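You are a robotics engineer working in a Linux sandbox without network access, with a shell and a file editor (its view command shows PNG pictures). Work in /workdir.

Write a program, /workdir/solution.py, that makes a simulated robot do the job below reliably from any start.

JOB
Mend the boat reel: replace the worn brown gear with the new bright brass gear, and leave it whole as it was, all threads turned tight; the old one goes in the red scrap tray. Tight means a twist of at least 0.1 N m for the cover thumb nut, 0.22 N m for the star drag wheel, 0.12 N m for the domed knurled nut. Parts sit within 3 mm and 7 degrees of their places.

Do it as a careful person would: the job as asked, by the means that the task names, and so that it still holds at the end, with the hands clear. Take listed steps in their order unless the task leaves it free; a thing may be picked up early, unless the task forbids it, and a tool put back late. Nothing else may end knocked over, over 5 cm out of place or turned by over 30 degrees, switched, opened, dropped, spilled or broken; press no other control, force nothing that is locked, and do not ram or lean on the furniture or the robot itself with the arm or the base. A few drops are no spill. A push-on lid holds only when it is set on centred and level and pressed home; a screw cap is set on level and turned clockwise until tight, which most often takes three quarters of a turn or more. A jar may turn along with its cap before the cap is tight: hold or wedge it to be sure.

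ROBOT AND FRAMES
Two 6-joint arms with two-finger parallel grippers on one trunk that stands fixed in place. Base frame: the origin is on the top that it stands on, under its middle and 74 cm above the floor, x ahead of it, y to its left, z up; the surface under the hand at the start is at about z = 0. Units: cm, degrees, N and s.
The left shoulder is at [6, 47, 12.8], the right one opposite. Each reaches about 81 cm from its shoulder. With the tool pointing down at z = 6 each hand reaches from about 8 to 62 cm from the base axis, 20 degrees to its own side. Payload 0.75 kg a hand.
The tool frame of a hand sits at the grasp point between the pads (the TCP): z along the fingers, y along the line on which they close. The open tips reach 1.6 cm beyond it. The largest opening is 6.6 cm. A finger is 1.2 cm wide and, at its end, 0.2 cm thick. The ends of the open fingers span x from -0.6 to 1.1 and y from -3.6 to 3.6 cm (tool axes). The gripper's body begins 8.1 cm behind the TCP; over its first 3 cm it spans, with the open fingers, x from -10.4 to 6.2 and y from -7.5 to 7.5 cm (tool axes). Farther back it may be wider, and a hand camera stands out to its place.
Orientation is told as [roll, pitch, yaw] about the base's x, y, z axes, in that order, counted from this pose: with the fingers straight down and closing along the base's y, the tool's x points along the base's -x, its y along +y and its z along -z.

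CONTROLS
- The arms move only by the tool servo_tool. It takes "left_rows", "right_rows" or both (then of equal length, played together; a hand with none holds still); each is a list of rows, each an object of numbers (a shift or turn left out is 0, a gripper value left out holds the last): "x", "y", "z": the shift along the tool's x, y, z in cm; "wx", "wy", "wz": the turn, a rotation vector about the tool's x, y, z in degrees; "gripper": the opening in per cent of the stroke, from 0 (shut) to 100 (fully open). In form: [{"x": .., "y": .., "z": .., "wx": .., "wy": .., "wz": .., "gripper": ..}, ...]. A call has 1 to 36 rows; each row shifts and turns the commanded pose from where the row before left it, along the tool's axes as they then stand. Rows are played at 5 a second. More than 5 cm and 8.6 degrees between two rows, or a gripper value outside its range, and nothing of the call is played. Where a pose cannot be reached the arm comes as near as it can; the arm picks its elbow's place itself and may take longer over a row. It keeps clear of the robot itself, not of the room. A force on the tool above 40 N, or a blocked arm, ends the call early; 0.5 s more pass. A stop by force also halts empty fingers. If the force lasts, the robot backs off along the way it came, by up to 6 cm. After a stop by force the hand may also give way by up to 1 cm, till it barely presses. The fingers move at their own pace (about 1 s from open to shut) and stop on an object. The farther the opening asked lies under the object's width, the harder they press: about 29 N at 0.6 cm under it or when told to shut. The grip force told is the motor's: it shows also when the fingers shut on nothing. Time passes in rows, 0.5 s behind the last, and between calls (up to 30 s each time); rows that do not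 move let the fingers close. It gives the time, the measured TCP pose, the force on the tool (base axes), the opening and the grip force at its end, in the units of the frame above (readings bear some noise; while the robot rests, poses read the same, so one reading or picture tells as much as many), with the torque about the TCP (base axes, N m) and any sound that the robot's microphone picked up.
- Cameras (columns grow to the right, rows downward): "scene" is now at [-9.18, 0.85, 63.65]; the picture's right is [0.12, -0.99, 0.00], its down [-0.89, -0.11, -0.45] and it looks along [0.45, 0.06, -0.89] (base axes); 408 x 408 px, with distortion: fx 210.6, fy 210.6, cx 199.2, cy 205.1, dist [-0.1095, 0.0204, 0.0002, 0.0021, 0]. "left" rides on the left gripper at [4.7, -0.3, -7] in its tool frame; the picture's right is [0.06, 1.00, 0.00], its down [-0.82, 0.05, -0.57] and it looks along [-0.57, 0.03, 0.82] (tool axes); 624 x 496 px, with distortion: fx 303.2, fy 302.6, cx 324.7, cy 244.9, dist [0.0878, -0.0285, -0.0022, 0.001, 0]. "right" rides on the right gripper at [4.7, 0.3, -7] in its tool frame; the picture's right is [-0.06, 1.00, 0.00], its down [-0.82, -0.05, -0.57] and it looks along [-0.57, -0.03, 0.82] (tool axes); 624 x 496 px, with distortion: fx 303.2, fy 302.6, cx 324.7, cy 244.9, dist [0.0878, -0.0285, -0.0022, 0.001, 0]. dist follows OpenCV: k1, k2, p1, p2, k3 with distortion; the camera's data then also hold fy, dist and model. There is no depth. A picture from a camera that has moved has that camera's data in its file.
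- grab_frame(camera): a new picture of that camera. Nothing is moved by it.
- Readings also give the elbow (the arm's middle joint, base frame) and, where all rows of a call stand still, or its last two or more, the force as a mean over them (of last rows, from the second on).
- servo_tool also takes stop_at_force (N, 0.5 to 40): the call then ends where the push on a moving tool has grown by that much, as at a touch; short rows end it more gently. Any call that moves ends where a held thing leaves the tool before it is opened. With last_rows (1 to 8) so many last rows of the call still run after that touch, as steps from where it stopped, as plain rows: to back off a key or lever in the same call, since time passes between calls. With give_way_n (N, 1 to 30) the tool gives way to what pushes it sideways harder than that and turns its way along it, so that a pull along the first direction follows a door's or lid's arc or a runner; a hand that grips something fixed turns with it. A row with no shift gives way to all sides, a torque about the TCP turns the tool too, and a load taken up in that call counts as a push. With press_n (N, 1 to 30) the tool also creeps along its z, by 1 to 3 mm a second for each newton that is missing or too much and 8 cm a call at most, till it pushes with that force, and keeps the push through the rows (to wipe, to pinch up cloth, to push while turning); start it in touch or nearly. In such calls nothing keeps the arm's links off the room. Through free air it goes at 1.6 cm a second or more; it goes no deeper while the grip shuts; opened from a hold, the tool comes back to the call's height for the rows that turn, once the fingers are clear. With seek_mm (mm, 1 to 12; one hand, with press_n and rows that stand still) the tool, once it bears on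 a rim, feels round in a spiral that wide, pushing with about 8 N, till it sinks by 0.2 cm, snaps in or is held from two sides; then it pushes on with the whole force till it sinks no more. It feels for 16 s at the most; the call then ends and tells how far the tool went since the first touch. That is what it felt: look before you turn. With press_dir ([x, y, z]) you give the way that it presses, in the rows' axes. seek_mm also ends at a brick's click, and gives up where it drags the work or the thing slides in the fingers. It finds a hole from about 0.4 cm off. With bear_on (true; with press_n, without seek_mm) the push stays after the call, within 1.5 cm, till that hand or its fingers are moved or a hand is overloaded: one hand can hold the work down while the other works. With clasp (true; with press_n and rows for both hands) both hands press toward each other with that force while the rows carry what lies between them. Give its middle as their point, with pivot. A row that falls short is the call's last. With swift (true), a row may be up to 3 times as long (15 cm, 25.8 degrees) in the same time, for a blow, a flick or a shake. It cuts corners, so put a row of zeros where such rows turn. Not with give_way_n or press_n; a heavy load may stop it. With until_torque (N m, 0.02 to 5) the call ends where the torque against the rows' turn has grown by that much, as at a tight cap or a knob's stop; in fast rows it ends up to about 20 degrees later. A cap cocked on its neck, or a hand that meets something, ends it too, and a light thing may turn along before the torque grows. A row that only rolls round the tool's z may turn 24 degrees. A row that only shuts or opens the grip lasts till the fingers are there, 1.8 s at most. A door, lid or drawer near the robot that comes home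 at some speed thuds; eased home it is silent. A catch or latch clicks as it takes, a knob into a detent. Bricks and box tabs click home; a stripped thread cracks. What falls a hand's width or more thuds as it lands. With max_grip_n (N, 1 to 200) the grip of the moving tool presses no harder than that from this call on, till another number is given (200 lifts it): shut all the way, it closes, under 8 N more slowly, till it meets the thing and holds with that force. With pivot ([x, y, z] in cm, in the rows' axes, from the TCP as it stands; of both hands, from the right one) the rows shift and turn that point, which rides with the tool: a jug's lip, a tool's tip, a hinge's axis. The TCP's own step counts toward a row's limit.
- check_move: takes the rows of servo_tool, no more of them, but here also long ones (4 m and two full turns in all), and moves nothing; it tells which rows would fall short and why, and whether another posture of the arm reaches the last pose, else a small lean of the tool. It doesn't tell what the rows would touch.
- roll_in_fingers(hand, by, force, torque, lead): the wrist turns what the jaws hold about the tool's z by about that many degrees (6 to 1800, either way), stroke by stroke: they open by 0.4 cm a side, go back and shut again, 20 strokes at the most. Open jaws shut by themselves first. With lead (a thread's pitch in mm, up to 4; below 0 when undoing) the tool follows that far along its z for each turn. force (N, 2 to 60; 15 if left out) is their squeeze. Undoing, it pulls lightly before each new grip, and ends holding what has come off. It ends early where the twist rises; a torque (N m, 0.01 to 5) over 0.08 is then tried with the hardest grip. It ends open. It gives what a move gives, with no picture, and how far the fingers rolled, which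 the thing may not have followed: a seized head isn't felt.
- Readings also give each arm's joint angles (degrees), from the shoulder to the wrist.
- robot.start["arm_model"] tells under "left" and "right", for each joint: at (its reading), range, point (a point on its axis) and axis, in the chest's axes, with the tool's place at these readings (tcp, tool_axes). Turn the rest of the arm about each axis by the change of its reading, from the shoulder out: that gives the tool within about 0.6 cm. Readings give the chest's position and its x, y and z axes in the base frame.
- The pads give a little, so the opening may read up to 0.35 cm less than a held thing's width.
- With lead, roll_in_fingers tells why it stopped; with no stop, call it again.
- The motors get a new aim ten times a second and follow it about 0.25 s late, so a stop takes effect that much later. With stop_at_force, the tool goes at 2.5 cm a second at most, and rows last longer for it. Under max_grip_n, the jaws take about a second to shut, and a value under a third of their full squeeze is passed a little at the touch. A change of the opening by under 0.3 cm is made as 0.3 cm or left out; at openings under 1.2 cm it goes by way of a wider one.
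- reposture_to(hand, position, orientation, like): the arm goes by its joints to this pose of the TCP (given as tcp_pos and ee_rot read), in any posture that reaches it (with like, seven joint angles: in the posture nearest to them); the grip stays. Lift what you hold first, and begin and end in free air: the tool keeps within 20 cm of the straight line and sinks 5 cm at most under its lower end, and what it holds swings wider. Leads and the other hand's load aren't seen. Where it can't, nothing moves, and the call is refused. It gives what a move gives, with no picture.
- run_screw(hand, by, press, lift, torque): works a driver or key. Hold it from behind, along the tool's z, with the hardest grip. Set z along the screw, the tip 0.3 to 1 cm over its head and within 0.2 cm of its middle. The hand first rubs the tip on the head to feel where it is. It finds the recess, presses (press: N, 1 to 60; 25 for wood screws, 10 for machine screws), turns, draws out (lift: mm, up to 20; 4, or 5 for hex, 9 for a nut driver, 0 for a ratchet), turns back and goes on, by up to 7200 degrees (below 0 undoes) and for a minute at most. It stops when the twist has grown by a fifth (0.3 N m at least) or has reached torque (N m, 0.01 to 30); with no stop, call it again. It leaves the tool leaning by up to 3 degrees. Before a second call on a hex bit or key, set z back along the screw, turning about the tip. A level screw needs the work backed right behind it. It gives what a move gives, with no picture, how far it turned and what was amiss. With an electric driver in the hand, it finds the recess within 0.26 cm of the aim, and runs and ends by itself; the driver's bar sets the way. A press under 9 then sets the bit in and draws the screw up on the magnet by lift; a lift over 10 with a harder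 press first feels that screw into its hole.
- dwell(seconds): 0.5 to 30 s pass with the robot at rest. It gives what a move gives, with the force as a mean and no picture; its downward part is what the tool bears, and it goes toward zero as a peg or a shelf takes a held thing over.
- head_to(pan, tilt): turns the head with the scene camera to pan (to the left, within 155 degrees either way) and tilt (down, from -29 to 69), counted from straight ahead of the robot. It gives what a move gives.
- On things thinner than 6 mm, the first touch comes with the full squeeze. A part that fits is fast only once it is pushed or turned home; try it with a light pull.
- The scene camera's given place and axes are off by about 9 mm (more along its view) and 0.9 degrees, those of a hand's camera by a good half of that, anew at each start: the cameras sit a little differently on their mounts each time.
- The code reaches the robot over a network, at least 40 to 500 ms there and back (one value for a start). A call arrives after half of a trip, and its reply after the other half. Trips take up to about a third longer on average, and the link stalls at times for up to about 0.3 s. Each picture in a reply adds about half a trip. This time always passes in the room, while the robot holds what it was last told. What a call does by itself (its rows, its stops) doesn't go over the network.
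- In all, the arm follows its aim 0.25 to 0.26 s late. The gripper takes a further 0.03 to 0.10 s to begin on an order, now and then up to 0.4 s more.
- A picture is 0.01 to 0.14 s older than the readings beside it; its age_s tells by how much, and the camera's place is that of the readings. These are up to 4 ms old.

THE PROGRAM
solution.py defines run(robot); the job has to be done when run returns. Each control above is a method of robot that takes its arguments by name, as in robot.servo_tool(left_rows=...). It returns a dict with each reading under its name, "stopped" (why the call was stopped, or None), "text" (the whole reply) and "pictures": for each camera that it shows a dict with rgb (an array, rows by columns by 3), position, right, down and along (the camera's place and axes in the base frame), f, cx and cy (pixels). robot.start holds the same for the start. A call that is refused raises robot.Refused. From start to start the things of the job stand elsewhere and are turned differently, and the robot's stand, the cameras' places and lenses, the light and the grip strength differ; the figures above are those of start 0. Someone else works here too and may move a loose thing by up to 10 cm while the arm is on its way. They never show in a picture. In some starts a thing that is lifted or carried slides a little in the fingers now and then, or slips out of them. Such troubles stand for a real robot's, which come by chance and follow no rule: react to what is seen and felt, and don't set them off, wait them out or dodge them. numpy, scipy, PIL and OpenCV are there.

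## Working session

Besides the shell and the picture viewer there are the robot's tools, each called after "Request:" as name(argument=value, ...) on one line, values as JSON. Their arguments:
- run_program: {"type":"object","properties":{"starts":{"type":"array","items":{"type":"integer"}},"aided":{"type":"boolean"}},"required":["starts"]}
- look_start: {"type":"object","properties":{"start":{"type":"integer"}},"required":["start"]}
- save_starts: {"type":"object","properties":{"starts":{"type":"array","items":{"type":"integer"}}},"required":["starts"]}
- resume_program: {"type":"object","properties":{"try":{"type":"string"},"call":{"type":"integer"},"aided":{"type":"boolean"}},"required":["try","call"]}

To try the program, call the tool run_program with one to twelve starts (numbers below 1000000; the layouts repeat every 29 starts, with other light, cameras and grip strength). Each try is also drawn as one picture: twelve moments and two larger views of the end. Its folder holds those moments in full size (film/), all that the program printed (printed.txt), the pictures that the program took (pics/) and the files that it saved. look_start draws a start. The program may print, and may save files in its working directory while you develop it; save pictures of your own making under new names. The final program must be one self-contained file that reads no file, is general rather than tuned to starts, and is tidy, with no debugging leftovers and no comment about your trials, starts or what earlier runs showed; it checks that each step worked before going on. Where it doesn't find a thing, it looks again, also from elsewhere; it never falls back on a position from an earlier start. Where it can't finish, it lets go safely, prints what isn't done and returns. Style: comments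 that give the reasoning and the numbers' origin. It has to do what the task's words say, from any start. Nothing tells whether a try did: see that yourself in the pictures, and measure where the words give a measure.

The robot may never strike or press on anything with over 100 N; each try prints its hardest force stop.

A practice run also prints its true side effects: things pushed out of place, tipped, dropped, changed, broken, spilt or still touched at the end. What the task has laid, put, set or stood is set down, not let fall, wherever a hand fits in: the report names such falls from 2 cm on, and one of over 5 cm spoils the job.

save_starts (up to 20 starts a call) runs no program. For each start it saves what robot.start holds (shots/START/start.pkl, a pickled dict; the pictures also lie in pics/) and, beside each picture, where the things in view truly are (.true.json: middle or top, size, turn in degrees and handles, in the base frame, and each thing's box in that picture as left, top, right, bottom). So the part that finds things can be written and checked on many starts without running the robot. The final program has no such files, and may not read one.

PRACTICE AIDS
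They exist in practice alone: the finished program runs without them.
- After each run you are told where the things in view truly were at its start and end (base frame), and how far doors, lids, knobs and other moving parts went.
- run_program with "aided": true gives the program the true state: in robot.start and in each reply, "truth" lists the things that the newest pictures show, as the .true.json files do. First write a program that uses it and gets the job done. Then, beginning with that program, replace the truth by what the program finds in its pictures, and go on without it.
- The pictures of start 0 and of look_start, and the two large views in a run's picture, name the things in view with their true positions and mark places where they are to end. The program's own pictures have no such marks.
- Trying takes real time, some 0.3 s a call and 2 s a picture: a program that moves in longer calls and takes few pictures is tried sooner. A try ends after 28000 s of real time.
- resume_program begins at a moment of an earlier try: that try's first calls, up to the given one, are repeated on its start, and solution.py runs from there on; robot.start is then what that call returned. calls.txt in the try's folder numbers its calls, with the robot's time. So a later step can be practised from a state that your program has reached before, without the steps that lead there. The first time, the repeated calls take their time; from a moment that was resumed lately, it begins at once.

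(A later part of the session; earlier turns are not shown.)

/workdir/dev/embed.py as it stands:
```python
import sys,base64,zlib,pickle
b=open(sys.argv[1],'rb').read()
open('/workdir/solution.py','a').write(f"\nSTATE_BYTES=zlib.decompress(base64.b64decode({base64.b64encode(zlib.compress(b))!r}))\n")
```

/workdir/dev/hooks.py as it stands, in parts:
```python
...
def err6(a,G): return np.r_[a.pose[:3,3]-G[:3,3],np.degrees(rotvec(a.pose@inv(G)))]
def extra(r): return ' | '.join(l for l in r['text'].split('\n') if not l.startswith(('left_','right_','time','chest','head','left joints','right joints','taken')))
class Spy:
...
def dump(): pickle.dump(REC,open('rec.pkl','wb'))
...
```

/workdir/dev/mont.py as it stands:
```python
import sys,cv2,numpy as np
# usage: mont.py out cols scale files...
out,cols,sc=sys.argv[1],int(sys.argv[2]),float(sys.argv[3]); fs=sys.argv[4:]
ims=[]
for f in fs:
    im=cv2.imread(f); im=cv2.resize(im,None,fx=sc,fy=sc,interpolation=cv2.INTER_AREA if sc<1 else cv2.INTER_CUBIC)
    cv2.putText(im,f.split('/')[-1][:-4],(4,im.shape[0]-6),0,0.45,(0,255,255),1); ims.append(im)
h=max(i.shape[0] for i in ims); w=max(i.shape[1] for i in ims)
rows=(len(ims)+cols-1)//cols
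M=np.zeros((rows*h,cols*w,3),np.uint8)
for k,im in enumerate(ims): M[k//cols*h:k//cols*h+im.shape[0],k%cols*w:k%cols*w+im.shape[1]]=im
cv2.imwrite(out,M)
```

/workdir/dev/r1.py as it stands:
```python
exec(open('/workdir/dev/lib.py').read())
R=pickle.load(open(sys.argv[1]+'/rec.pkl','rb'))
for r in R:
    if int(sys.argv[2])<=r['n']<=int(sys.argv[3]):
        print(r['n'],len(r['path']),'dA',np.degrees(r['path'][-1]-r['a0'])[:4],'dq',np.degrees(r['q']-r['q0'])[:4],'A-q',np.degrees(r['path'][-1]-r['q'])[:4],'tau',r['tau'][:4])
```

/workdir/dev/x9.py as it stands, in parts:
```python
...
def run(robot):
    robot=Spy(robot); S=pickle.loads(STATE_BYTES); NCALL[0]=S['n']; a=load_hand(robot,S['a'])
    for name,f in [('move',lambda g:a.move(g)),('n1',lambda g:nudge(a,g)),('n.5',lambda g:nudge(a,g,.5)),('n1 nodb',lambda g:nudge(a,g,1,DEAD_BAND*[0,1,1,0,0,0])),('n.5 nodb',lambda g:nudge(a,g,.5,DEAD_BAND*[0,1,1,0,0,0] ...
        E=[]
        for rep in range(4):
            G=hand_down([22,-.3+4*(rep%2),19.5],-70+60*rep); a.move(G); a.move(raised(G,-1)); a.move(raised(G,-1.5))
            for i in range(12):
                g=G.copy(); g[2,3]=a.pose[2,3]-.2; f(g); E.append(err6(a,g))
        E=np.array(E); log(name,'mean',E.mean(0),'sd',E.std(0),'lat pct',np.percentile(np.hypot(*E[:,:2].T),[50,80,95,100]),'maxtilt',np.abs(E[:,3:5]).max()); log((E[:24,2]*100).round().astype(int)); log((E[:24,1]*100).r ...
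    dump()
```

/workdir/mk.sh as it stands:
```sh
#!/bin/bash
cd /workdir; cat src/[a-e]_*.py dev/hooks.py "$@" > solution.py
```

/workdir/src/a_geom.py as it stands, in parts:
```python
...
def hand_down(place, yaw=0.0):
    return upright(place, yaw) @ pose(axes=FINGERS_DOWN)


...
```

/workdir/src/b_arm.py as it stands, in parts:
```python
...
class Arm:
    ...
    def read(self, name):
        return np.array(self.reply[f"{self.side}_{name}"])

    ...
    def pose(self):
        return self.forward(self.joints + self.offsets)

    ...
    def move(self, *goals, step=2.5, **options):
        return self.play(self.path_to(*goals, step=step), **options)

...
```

```bash
cd /workdir && cat runs/026_start3/log.txt | cut -c1-200; cat runs/026_start3/printed.txt | tail
```

```text
[568]    >> servo_tool {} stops so far: 1, the hardest at 46 N | stopped in row 6 (left hand): the force on the tool passed its limit at 46 N (the readings are from after the stop); the commanded pose
[569]    >> servo_tool {} stops so far: 2, the hardest at 48 N | stopped in row 2 (left hand): the force on the tool passed its limit at 48 N (the readings are from after the stop); the commanded pose
[570]    >> servo_tool {} stops so far: 3, the hardest at 49 N | stopped in row 2 (left hand): the force on the tool passed its limit at 49 N (the readings are from after the stop); the commanded pose
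[571]    >> servo_tool {} stops so far: 4, the hardest at 56 N | stopped in row 2 (left hand): the force on the tool passed its limit at 56 N (the readings are from after the stop); the commanded pose
[572]    >> servo_tool {} stops so far: 5, the hardest at 57 N | stopped in row 2 (left hand): the force on the tool passed its limit at 57 N (the readings are from after the stop); the commanded pose
[573]    >> servo_tool {} stops so far: 6, the hardest at 57 N | stopped in row 2 (left hand): the force on the tool passed its limit at 46 N (the readings are from after the stop); the commanded pose
[574]    >> servo_tool {} stops so far: 7, the hardest at 57 N | stopped in row 2 (left hand): the force on the tool passed its limit at 53 N (the readings are from after the stop); the commanded pose
[575]    >> servo_tool {} stops so far: 8, the hardest at 57 N | stopped in row 2 (left hand): the force on the tool passed its limit at 48 N (the readings are from after the stop); the commanded pose
[576]    >> servo_tool {} stops so far: 9, the hardest at 57 N | stopped in row 2 (left hand): the force on the tool passed its limit at 44 N (the readings are from after the stop); the commanded pose
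[577]    >> servo_tool {} stops so far: 10, the hardest at 57 N | stopped in row 1 (left hand): the force on the tool passed its limit at 40 N (the readings are from after the stop); the commanded pos
[578]    >> servo_tool {} stops so far: 11, the hardest at 57 N | stopped in row 1 (left hand): the force on the tool passed its limit at 44 N (the readings are from after the stop); the commanded pos
[579]    >> servo_tool {} stops so far: 12, the hardest at 57 N | stopped in row 1 (left hand): the force on the tool passed its limit at 40 N (the readings are from after the stop); the commanded pos
[580]    >> servo_tool {} stops so far: 13, the hardest at 57 N | stopped in row 1 (left hand): the force on the tool passed its limit at 40 N (the readings are from after the stop); the commanded pos
[581]    >> servo_tool {} stops so far: 14, the hardest at 57 N | stopped in row 1 (left hand): the force on the tool passed its limit at 40 N (the readings are from after the stop); the commanded pos
[582]    >> servo_tool {} stops so far: 15, the hardest at 57 N | stopped in row 1 (left hand): the force on the tool passed its limit at 40 N (the readings are from after the stop); the commanded pos
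[583]    >> servo_tool {} stops so far: 15, the hardest at 57 N
[584]    >> servo_tool {} left hand out of reach, approached as far as the arm can: row 1 (row 1: joint 6 at its end (1 is at the shoulder); short by 0.7 cm and 2.0 degrees) | stops so far: 15, the ha
[585]    >> servo_tool {} left hand out of reach, approached as far as the arm can: row 1 (row 1: joint 6 at its end (1 is at the shoulder); short by 0.5 cm and 2.0 degrees) | stops so far: 15, the ha
[586]    >> servo_tool {} left hand out of reach, approached as far as the arm can: row 1 (row 1: joint 6 at its end (1 is at the shoulder); short by 0.5 cm and 2.0 degrees) | stops so far: 15, the ha
[587]    >> servo_tool {} left hand out of reach, approached as far as the arm can: row 1 (row 1: joint 6 at its end (1 is at the shoulder); short by 0.6 cm and 2.0 degrees) | stops so far: 15, the ha
[588]    >> servo_tool {} left hand out of reach, approached as far as the arm can: row 1 (row 1: joint 6 at its end (1 is at the shoulder); short by 0.8 cm and 2.0 degrees) | stops so far: 15, the ha
[589]    >> servo_tool {} left hand out of reach, approached as far as the arm can: row 1 (row 1: joint 6 at its end (1 is at the shoulder); short by 0.9 cm and 2.0 degrees) | stops so far: 15, the ha
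[590]    >> servo_tool {} left hand out of reach, approached as far as the arm can: row 1 (row 1: joint 6 at its end (1 is at the shoulder); short by 0.9 cm and 2.0 degrees) | stops so far: 15, the ha
[591]    >> servo_tool {} left hand out of reach, approached as far as the arm can: row 1 (row 1: joint 6 at its end (1 is at the shoulder); short by 0.9 cm and 2.0 degrees) | stops so far: 15, the ha
[592]    >> servo_tool {} left hand out of reach, approached as far as the arm can: row 1 (row 1: joint 6 at its end (1 is at the shoulder); short by 1.0 cm and 2.0 degrees) | stops so far: 15, the ha
[593]    >> servo_tool {} left hand out of reach, approached as far as the arm can: row 1 (row 1: joint 6 at its end (1 is at the shoulder); short by 0.9 cm and 2.0 degrees) | stops so far: 15, the ha
[594]    >> servo_tool {} left hand out of reach, approached as far as the arm can: row 1 (row 1: joint 6 at its end (1 is at the shoulder); short by 0.9 cm and 2.0 degrees) | stops so far: 15, the ha
[595]    >> servo_tool {} left hand out of reach, approached as far as the arm can: row 1 (row 1: joint 6 at its end (1 is at the shoulder); short by 0.9 cm and 2.0 degrees) | stops so far: 15, the ha
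[596]    >> servo_tool {} left hand out of reach, approached as far as the arm can: row 1 (row 1: joint 6 at its end (1 is at the shoulder); short by 1.0 cm and 2.0 degrees) | stops so far: 15, the ha
[597]    >> servo_tool {} left hand out of reach, approached as far as the arm can: row 1 (row 1: joint 6 at its end (1 is at the shoulder); short by 0.6 cm and 2.0 degrees) | stops so far: 15, the ha
[597] move mean [-0.31  0.41  0.09  0.81  0.64 -0.55] sd [0.83 0.67 0.14 1.71 0.97 0.69] lat pct [0.22 1.45 2.88 3.21] maxtilt 4.829256611739066
[597] [-20  -3 -23   1  20  13 -10  18  20  17   2 -21   1  16 -21 -13 -24  -1   1   9  20  16  12  12]
[597] [ -8  -2   4   8  -3   0  -2   9   9  -7 -11   6 -10  -8   0   4  -3   6  10   3   1   0  -5  -8]
[598]    >> servo_tool {} stops so far: 15, the hardest at 57 N
[599]    >> servo_tool {} stops so far: 15, the hardest at 57 N
[600]    >> servo_tool {} stops so far: 15, the hardest at 57 N
[601]    >> servo_tool {} stops so far: 15, the hardest at 57 N
[602]    >> servo_tool {} stops so far: 15, the hardest at 57 N
[603]    >> servo_tool {} stops so far: 15, the hardest at 57 N
[604]    >> servo_tool {} stops so far: 15, the hardest at 57 N
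[605]    >> servo_tool {} stops so far: 15, the hardest at 57 N
[606]    >> servo_tool {} stops so far: 15, the hardest at 57 N
[607]    >> servo_tool {} stops so far: 15, the hardest at 57 N
[608]    >> servo_tool {} stops so far: 15, the hardest at 57 N
[609]    >> servo_tool {} stops so far: 15, the hardest at 57 N
[610]    >> servo_tool {} stops so far: 15, the hardest at 57 N
[611]    >> servo_tool {} stops so far: 15, the hardest at 57 N
[612]    >> servo_tool {} stops so far: 15, the hardest at 57 N
[613]    >> servo_tool {} stops so far: 15, the hardest at 57 N
[614]    >> servo_tool {} stops so far: 15, the hardest at 57 N
[615]    >> servo_tool {} stops so far: 15, the hardest at 57 N
[616]    >> servo_tool {} stops so far: 15, the hardest at 57 N
[617]    >> servo_tool {} stops so far: 15, the hardest at 57 N
[618]    >> servo_tool {} stops so far: 15, the hardest at 57 N
[619]    >> servo_tool {} stops so far: 15, the hardest at 57 N
[620]    >> servo_tool {} stops so far: 15, the hardest at 57 N
[621]    >> servo_tool {} stops so far: 15, the hardest at 57 N
[622]    >> servo_tool {} stops so far: 15, the hardest at 57 N
[623]    >> servo_tool {} stops so far: 15, the hardest at 57 N
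[624]    >> servo_tool {} stops so far: 15, the hardest at 57 N
[625]    >> servo_tool {} stops so far: 15, the hardest at 57 N
[626]    >> servo_tool {} stops so far: 15, the hardest at 57 N
[627]    >> servo_tool {} stops so far: 15, the hardest at 57 N
[628]    >> servo_tool {} stops so far: 15, the hardest at 57 N
[629]    >> servo_tool {} stops so far: 15, the hardest at 57 N
[630]    >> servo_tool {} stops so far: 15, the hardest at 57 N
[631]    >> servo_tool {} stops so far: 15, the hardest at 57 N
[632]    >> servo_tool {} stops so far: 15, the hardest at 57 N
[633]    >> servo_tool {} stops so far: 15, the hardest at 57 N
[634]    >> servo_tool {} stops so far: 15, the hardest at 57 N
[635]    >> servo_tool {} stops so far: 15, the hardest at 57 N
[636]    >> servo_tool {} stops so far: 15, the hardest at 57 N
[637]    >> servo_tool {} stops so far: 15, the hardest at 57 N
[638]    >> servo_tool {} stops so far: 15, the hardest at 57 N
[639]    >> servo_tool {} stops so far: 15, the hardest at 57 N
[640]    >> servo_tool {} stops so far: 15, the hardest at 57 N
[641]    >> servo_tool {} stops so far: 15, the hardest at 57 N
[642]    >> servo_tool {} stops so far: 15, the hardest at 57 N
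[643]    >> servo_tool {} stops so far: 15, the hardest at 57 N
[644]    >> servo_tool {} left hand out of reach, approached as far as the arm can: row 1 (row 1: joint 6 at its end (1 is at the shoulder); short by 0.8 cm and 2.0 degrees) | stops so far: 15, the ha
[645]    >> servo_tool {} left hand out of reach, approached as far as the arm can: row 1 (row 1: joint 6 at its end (1 is at the shoulder); short by 0.7 cm and 2.0 degrees) | stops so far: 15, the ha
[646]    >> servo_tool {} left hand out of reach, approached as far as the arm can: row 1 (row 1: joint 6 at its end (1 is at the shoulder); short by 0.5 cm and 2.0 degrees) | stops so far: 15, the ha
[647]    >> servo_tool {} left hand out of reach, approached as far as the arm can: row 1 (row 1: joint 6 at its end (1 is at the shoulder); short by 0.4 cm and 2.0 degrees) | stops so far: 15, the ha
[648]    >> servo_tool {} left hand out of reach, approached as far as the arm can: row 1 (row 1: joint 6 at its end (1 is at the shoulder); short by 0.4 cm and 2.0 degrees) | stops so far: 15, the ha
[649]    >> servo_tool {} left hand out of reach, approached as far as the arm can: row 1 (row 1: joint 6 at its end (1 is at the shoulder); short by 0.5 cm and 2.0 degrees) | stops so far: 15, the ha
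[650]    >> servo_tool {} left hand out of reach, approached as far as the arm can: row 1 (row 1: joint 6 at its end (1 is at the shoulder); short by 0.5 cm and 2.0 degrees) | stops so far: 15, the ha
[651]    >> servo_tool {} left hand out of reach, approached as far as the arm can: row 1 (row 1: joint 6 at its end (1 is at the shoulder); short by 0.5 cm and 2.0 degrees) | stops so far: 15, the ha
[652]    >> servo_tool {} left hand out of reach, approached as far as the arm can: row 1 (row 1: joint 6 at its end (1 is at the shoulder); short by 0.5 cm and 2.0 degrees) | stops so far: 15, the ha
[653]    >> servo_tool {} left hand out of reach, approached as far as the arm can: row 1 (row 1: joint 6 at its end (1 is at the shoulder); short by 0.5 cm and 2.0 degrees) | stops so far: 15, the ha
[654]    >> servo_tool {} left hand out of reach, approached as far as the arm can: row 1 (row 1: joint 6 at its end (1 is at the shoulder); short by 0.5 cm and 2.0 degrees) | stops so far: 15, the ha
[655]    >> servo_tool {} left hand out of reach, approached as far as the arm can: row 1 (row 1: joint 6 at its end (1 is at the shoulder); short by 0.6 cm and 2.0 degrees) | stops so far: 15, the ha
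[656]    >> servo_tool {} left hand out of reach, approached as far as the arm can: row 1 (row 1: joint 6 at its end (1 is at the shoulder); short by 0.5 cm and 2.0 degrees) | stops so far: 15, the ha
[657]    >> servo_tool {} left hand out of reach, approached as far as the arm can: row 1 (row 1: joint 6 at its end (1 is at the shoulder); short by 0.5 cm and 2.0 degrees) | stops so far: 15, the ha
[657] n1 mean [ 0.08  0.05  0.12 -0.21  0.15 -0.42] sd [0.21 0.08 0.14 0.73 0.53 0.68] lat pct [0.11 0.35 0.53 0.55] maxtilt 1.919870379143024
[657] [-19  11  19  10  20  21  20  20  20  20  20  20 -21  18 -24 -26  21  16   6 -17  14  17 -31   9]
[657] [ 2  2 -3 -4 -3 -2 -2 -2 -1  0  1  1 -2 -3 -1  2  4 -8 -6  6  3 -9  3  0]
[658]    >> servo_tool {} stops so far: 15, the hardest at 57 N
[659]    >> servo_tool {} stops so far: 15, the hardest at 57 N
[660]    >> servo_tool {} stops so far: 15, the hardest at 57 N
[661]    >> servo_tool {} stops so far: 15, the hardest at 57 N
[662]    >> servo_tool {} stops so far: 15, the hardest at 57 N
[663]    >> servo_tool {} stops so far: 15, the hardest at 57 N
[664]    >> servo_tool {} stops so far: 15, the hardest at 57 N
[665]    >> servo_tool {} stops so far: 15, the hardest at 57 N
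[666]    >> servo_tool {} stops so far: 15, the hardest at 57 N
[667]    >> servo_tool {} stops so far: 15, the hardest at 57 N
[668]    >> servo_tool {} stops so far: 15, the hardest at 57 N
[669]    >> servo_tool {} stops so far: 15, the hardest at 57 N
[670]    >> servo_tool {} stops so far: 15, the hardest at 57 N
[671]    >> servo_tool {} stops so far: 15, the hardest at 57 N
[672]    >> servo_tool {} stops so far: 15, the hardest at 57 N
[673]    >> servo_tool {} stops so far: 15, the hardest at 57 N
[674]    >> servo_tool {} stops so far: 15, the hardest at 57 N
[675]    >> servo_tool {} stops so far: 15, the hardest at 57 N
[676]    >> servo_tool {} stops so far: 15, the hardest at 57 N
[677]    >> servo_tool {} stops so far: 15, the hardest at 57 N
[678]    >> servo_tool {} stops so far: 15, the hardest at 57 N
[679]    >> servo_tool {} stops so far: 15, the hardest at 57 N
[680]    >> servo_tool {} stops so far: 15, the hardest at 57 N
[681]    >> servo_tool {} stops so far: 15, the hardest at 57 N
[682]    >> servo_tool {} stops so far: 15, the hardest at 57 N
[683]    >> servo_tool {} stops so far: 15, the hardest at 57 N
[684]    >> servo_tool {} stops so far: 15, the hardest at 57 N
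[685]    >> servo_tool {} stops so far: 15, the hardest at 57 N
[686]    >> servo_tool {} stops so far: 15, the hardest at 57 N
[687]    >> servo_tool {} stops so far: 15, the hardest at 57 N
[688]    >> servo_tool {} stops so far: 15, the hardest at 57 N
[689]    >> servo_tool {} stops so far: 15, the hardest at 57 N
[690]    >> servo_tool {} stops so far: 15, the hardest at 57 N
[691]    >> servo_tool {} stops so far: 15, the hardest at 57 N
[692]    >> servo_tool {} stops so far: 15, the hardest at 57 N
[693]    >> servo_tool {} stops so far: 15, the hardest at 57 N
[694]    >> servo_tool {} stops so far: 15, the hardest at 57 N
[695]    >> servo_tool {} stops so far: 15, the hardest at 57 N
[696]    >> servo_tool {} stops so far: 15, the hardest at 57 N
[697]    >> servo_tool {} stops so far: 15, the hardest at 57 N
[698]    >> servo_tool {} stops so far: 15, the hardest at 57 N
[699]    >> servo_tool {} stops so far: 15, the hardest at 57 N
[700]    >> servo_tool {} stops so far: 15, the hardest at 57 N
[701]    >> servo_tool {} stops so far: 15, the hardest at 57 N
[702]    >> servo_tool {} stops so far: 15, the hardest at 57 N
[703]    >> servo_tool {} stops so far: 15, the hardest at 57 N
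[704]    >> servo_tool {} left hand out of reach, approached as far as the arm can: row 1 (row 1: joint 6 at its end (1 is at the shoulder); short by 0.7 cm and 2.0 degrees) | stops so far: 15, the ha
[705]    >> servo_tool {} left hand out of reach, approached as far as the arm can: row 1 (row 1: joint 6 at its end (1 is at the shoulder); short by 0.7 cm and 2.0 degrees) | stops so far: 15, the ha
[706]    >> servo_tool {} stops so far: 15, the hardest at 57 N
[707]    >> servo_tool {} stops so far: 15, the hardest at 57 N
[708]    >> servo_tool {} left hand out of reach, approached as far as the arm can: row 1 (row 1: joint 6 at its end (1 is at the shoulder); short by 0.5 cm and 2.0 degrees) | stops so far: 15, the ha
[709]    >> servo_tool {} stops so far: 15, the hardest at 57 N
[710]    >> servo_tool {} left hand out of reach, approached as far as the arm can: row 1 (row 1: joint 6 at its end (1 is at the shoulder); short by 0.5 cm and 2.0 degrees) | stops so far: 15, the ha
[711]    >> servo_tool {} stops so far: 15, the hardest at 57 N
[712]    >> servo_tool {} stops so far: 15, the hardest at 57 N
[713]    >> servo_tool {} stops so far: 15, the hardest at 57 N
[714]    >> servo_tool {} left hand out of reach, approached as far as the arm can: row 1 (row 1: joint 6 at its end (1 is at the shoulder); short by 0.6 cm and 2.0 degrees) | stops so far: 15, the ha
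[715]    >> servo_tool {} stops so far: 15, the hardest at 57 N
[716]    >> servo_tool {} left hand out of reach, approached as far as the arm can: row 1 (row 1: joint 6 at its end (1 is at the shoulder); short by 0.5 cm and 1.0 degrees) | stops so far: 15, the ha
[717]    >> servo_tool {} stops so far: 15, the hardest at 57 N
[717] n.5 mean [ 0.13  0.06  0.12 -0.24  0.09 -0.37] sd [0.19 0.08 0.1  0.63 0.51 0.66] lat pct [0.07 0.41 0.57 0.58] maxtilt 1.5522013329716793
[717] [ -7  20  19  20  21  20  20  20  20  20  20  20   7   4   1 -14   9  -7 -10   7  14   2  -5   0]
[717] [-4 -3 -2 -2 -2 -2 -1  0  1  1  1  2  4  6  3  5  1 10 -1 -7 -1 -7  1  3]
[718]    >> servo_tool {} stops so far: 15, the hardest at 57 N
[719]    >> servo_tool {} stops so far: 15, the hardest at 57 N
[720]    >> servo_tool {} stops so far: 15, the hardest at 57 N
[721]    >> servo_tool {} stops so far: 15, the hardest at 57 N
[722]    >> servo_tool {} stops so far: 15, the hardest at 57 N
[723]    >> servo_tool {} stops so far: 15, the hardest at 57 N
[724]    >> servo_tool {} stops so far: 15, the hardest at 57 N
[725]    >> servo_tool {} stops so far: 15, the hardest at 57 N
[726]    >> servo_tool {} stops so far: 15, the hardest at 57 N
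[727]    >> servo_tool {} stops so far: 15, the hardest at 57 N
[728]    >> servo_tool {} stops so far: 15, the hardest at 57 N
[729]    >> servo_tool {} stops so far: 15, the hardest at 57 N
[730]    >> servo_tool {} stops so far: 15, the hardest at 57 N
[731]    >> servo_tool {} stops so far: 15, the hardest at 57 N
[732]    >> servo_tool {} stops so far: 15, the hardest at 57 N
[733]    >> servo_tool {} stops so far: 16, the hardest at 58 N | stopped in row 5 (left hand): the force on the tool passed its limit at 58 N (the readings are from after the stop); the commanded pos
[734]    >> servo_tool {} stops so far: 17, the hardest at 58 N | stopped in row 2 (left hand): the force on the tool passed its limit at 49 N (the readings are from after the stop); the commanded pos
[735]    >> servo_tool {} stops so far: 18, the hardest at 58 N | stopped in row 2 (left hand): the force on the tool passed its limit at 58 N (the readings are from after the stop); the commanded pos
    self.take(self.robot.servo_tool(**{f"{self.side}_rows": rows}, **options))
              ~~~~~~~~~~~~~~~~~~~~~^^^^^^^^^^^^^^^^^^^^^^^^^^^^^^^^^^^^^^^^^^
  File "solution.py", line 661, in f
    r=getattr(s.r,n)(**k); NCALL[0]+=1
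           ~~~~~~~~~~~~^^
Refused: row 1 steps farther than a row can; nothing moved
```

```bash
cd /workdir && sed -i "s/'right joints','taken')/'right joints','taken','stops so far')/" dev/hooks.py && python3 - <<'E'
s=open('dev/x9.py').read()
s=s.replace("G=hand_down([22,-.3+4*(rep%2),19.5],-70+60*rep); a.move(G)","G=hand_down([22,-.3+5*(rep%2),19.5],-70-15*rep); up=a.pose.copy(); up[2,3]=19.5; a.move(up,G)")
s=s.replace("np.abs(E[:,3:5]).max());","np.abs(E[:,3:5]).max()); dump();")
open('dev/x9.py','w').write(s)
E
./mk.sh dev/x9.py; python3 dev/embed.py runs/023_start3/state_old.pkl
```

```text
(no output)
```

Request:
resume_program(try="023_start3", call=537, aided=true)

```text
start 3: the program ran to its end; ended at 918 s after 300 calls; force stops 0; side effects: none; picture: runs/027_start3/film.png
truly, at the start (base frame, cm): bright brass gear middle [20.4, -16.9, 1.6], turned -31.0 degrees; gear case cover middle [22.0, 1.0, 9.9], turned -90.0 degrees; twin knob handle middle [22.0, -0.3, 15.6], turned -90.0 degrees; cover thumb nut middle [24.1, 3.8, 11.3], turned -90.0 degrees; cover thumb nut middle [19.9, 3.8, 11.3], turned -90.0 degrees; star drag wheel middle [22.0, -0.5, 13.2], turned -90.0 degrees; domed knurled nut middle [22.0, -0.3, 15.3], turned -90.0 degrees; red scrap tray top [21.3, 18.0, 0.4], turned -90.0 degrees; red scrap tray middle [21.3, 18.0, 1.1], turned -90.0 degrees; yellow parts board middle [22.9, -22.3, 0.9], turned -91.0 degrees; surf reel spool middle [30.8, 38.8, 3.0], turned -90.0 degrees; leaflet middle [53.4, 1.3, 13.3], turned -92.0 degrees; clutch hood middle [20.3, 38.5, 1.7], turned -90.0 degrees; white parts board middle [27.2, 45.0, 0.8], turned -90.0 degrees; roller clutch middle [19.8, 46.2,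 1.6], turned -90.0 degrees; surf reel rotor middle [30.6, 50.5, 3.7], turned -90.0 degrees
truly, at the end (base frame, cm): bright brass gear middle [20.4, -16.9, 1.6], turned -31.0 degrees; gear case cover middle [34.3, 22.1, 1.5], turned -88.0 degrees; white spacer sleeve middle [30.6, 29.0, 1.2], turned -54.0 degrees; twin knob handle middle [11.2, 22.1, 1.7], turned -86.0 degrees; cover thumb nut middle [24.3, 29.1, 0.7], turned -150.0 degrees; cover thumb nut middle [18.3, 29.1, 0.7], turned -159.0 degrees; star drag wheel middle [11.4, 30.8, 0.5], turned 72.0 degrees; worn brown gear middle [21.6, 18.3, 1.2], turned -89.0 degrees; red scrap tray top [21.3, 18.0, 0.4], turned -90.0 degrees; red scrap tray middle [21.3, 18.0, 1.1], turned -90.0 degrees; yellow parts board middle [22.9, -22.3, 0.9], turned -91.0 degrees; leaflet middle [53.4, 1.3, 13.3], turned -92.0 degrees; clutch hood middle [20.3, 38.5, 1.7], turned -90.0 degrees; surf reel spool middle [30.8, 38.8, 3.0], turned -90.0 degrees; white parts board middle [27.2, 45.0, 0.8], turned -90.0 degrees; roller clutch middle [19.8, 46.2, 1.6], turned -90.0 degrees
```

```bash
cd /workdir && head -20 runs/027_start3/log.txt | cut -c1-200; python3 dev/r1.py runs/027_start3 599 612 | cut -c1-170
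```

```text
[597] move mean [ 0.    0.    0.01 -0.02 -0.02  0.  ] sd [0.06 0.06 0.15 0.19 0.12 0.11] lat pct [0.07 0.1  0.14 0.15] maxtilt 0.4874163061419195
[597] [-29  -8 -44   3  -6  11   3   5  14  18  20  15  -2  13 -17  15  19   6 -14   3   3  -2 -22   4]
[597] [-8  3  4 -8  1  5 -3  6 -1  3  3 -3 -9 -5  9  7 -4 -2 11  5 -7 -6 10  7]
[657] n1 mean [-0.   -0.    0.01  0.07  0.02  0.  ] sd [0.06 0.04 0.12 0.61 0.25 0.14] lat pct [0.05 0.07 0.13 0.2 ] maxtilt 0.912887405662224
[657] [-10 -13  13  12   7 -12 -20  16  20   2  13 -18  -6   5 -10  -8  14 -15  20   6 -21  14   2  19]
[657] [ -9   7  -1  -5  -3   1   2  -1  -1   1  -3   0  -1  -2   7   2   0 -10  -3  -3   2   6  -3  -3]
[717] n.5 mean [ 0.01  0.01 -0.   -0.06 -0.04 -0.  ] sd [0.04 0.03 0.1  0.54 0.22 0.11] lat pct [0.04 0.07 0.1  0.11] maxtilt 0.913216168416691
[717] [  4  -1  -9   6  -7  -3  -1   6 -12  -5  16   4   4   8 -18   5  -7  -3  -4   8   7   7  -9  11]
[717] [ 0  2  5  0  2  4  5 -5  0  3 -2  4  5  8  4  1  0  0  0  0  2 -6 -1 -3]
[777] n1 nodb mean [ 0.    0.01 -0.    0.1   0.02  0.01] sd [0.05 0.06 0.17 0.59 0.23 0.13] lat pct [0.07 0.1  0.12 0.16] maxtilt 0.9481745655356646
[777] [-42   8  15  -4   4  12 -27  -4  21  -8  -3  20  18 -13  19   4 -10 -12  -3  10  -9   1 -12   5]
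[777] [ 8  8  0 -9 -3 -6 10  4  1 -8 -1 -2 10  3 -1 -3  6 -8  4 -1  6 -5  1  4]
[837] n.5 nodb mean [ 0.01 -0.    0.01  0.08  0.02 -0.01] sd [0.05 0.05 0.12 0.66 0.28 0.12] lat pct [0.05 0.08 0.11 0.26] maxtilt 1.0262027132872105
[837] [-23   0  20  -1 -31   2   8  18 -10  -2  -2   8  -1  -6  -2   6   6   0   0  -7  15  -3  -9   1]
[837] [ 1  7 -4 -5  7  5  2 -4 -1 -3  1 -2  7  2  1  6  4  2  3  4 -1 -3 -3 -4]
599 1 dA [ 0.28 -0.94  2.59 -0.39] dq [ 0.33  0.26  1.5  -0.29] A-q [ 0.2  -0.58  0.16  0.38] tau [-0.45 -1.85 -3.93 -0.13]
600 1 dA [-0.25 -1.31  1.82  0.39] dq [ 0.02 -0.05  1.75  0.1 ] A-q [-0.07 -1.84  0.23  0.68] tau [ 0.18 -1.57 -5.91 -0.13]
601 1 dA [-0.12  0.85  0.38  0.05] dq [0.01 0.07 0.45 0.2 ] A-q [-0.2  -1.07  0.17  0.53] tau [ 0.28 -1.06 -3.19  0.11]
602 1 dA [-0.08  0.    0.38 -0.4 ] dq [-0.14 -0.01  0.65 -0.01] A-q [-0.14 -1.06 -0.1   0.13] tau [-0.01 -1.78 -5.   -0.04]
603 1 dA [ 0.3   0.    0.38 -0.14] dq [ 0.05 -0.05  0.22 -0.2 ] A-q [ 0.1  -1.01  0.06  0.19] tau [ 0.11 -1.63 -4.35  0.05]
604 1 dA [0.03 0.   0.38 0.28] dq [0.07 0.05 0.07 0.  ] A-q [ 0.06 -1.06  0.38  0.47] tau [-0.3  -0.61 -2.46 -0.14]
605 1 dA [-0.31  0.    0.38  0.08] dq [0.02 0.1  0.08 0.  ] A-q [-0.27 -1.16  0.68  0.55] tau [-0.08 -1.8  -4.06 -0.08]
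606 1 dA [-0.1   0.    0.38  0.05] dq [ 0.01 -0.14  0.84  0.  ] A-q [-0.38 -1.02  0.22  0.6 ] tau [ 0.61 -1.74 -4.5   0.23]
607 1 dA [-0.09  0.    0.38  0.05] dq [-0.16  0.05  0.68  0.1 ] A-q [-0.31 -1.07 -0.08  0.55] tau [ 0.3  -2.04 -4.94 -0.01]
608 1 dA [ 0.34  0.    0.38 -0.23] dq [-0.   -0.01  0.09  0.  ] A-q [ 0.03 -1.06  0.21  0.32] tau [ 0.35 -1.63 -4.56  0.01]
609 1 dA [ 0.1   0.    0.38 -0.11] dq [ 0.   -0.01  0.01 -0.  ] A-q [ 0.12 -1.06  0.58  0.21] tau [ 0.16 -1.66 -3.54  0.03]
610 1 dA [ 0.07  0.    0.38 -0.04] dq [ 0.01 -0.03  0.4   0.  ] A-q [ 0.18 -1.02  0.57  0.16] tau [ 0.03 -1.45 -3.81 -0.01]
611 1 dA [ 0.06  0.    0.38 -0.04] dq [ 0.05 -0.02  0.16  0.  ] A-q [ 0.19 -1.01  0.79  0.12] tau [-0.58 -1.97 -3.86 -0.28]
612 1 dA [ 0.01  0.    0.38 -0.05] dq [0.02 0.01 0.71 0.  ] A-q [ 0.19 -1.01  0.45  0.07] tau [-0.44 -1.49 -4.08 -0.21]
```

```bash
cd /workdir && ls runs/026_start3/film | tr '\n' ' '; python3 dev/mont.py m.png 3 0.6 $(ls runs/026_start3/film/* | tail -6)
```

```text
00_654s.png 01_654s.png 02_689s.png 03_689s.png 04_726s.png 05_726s.png 06_764s.png 07_764s.png 08_805s.png 09_805s.png 10_834s.png 11_834s.png 
```

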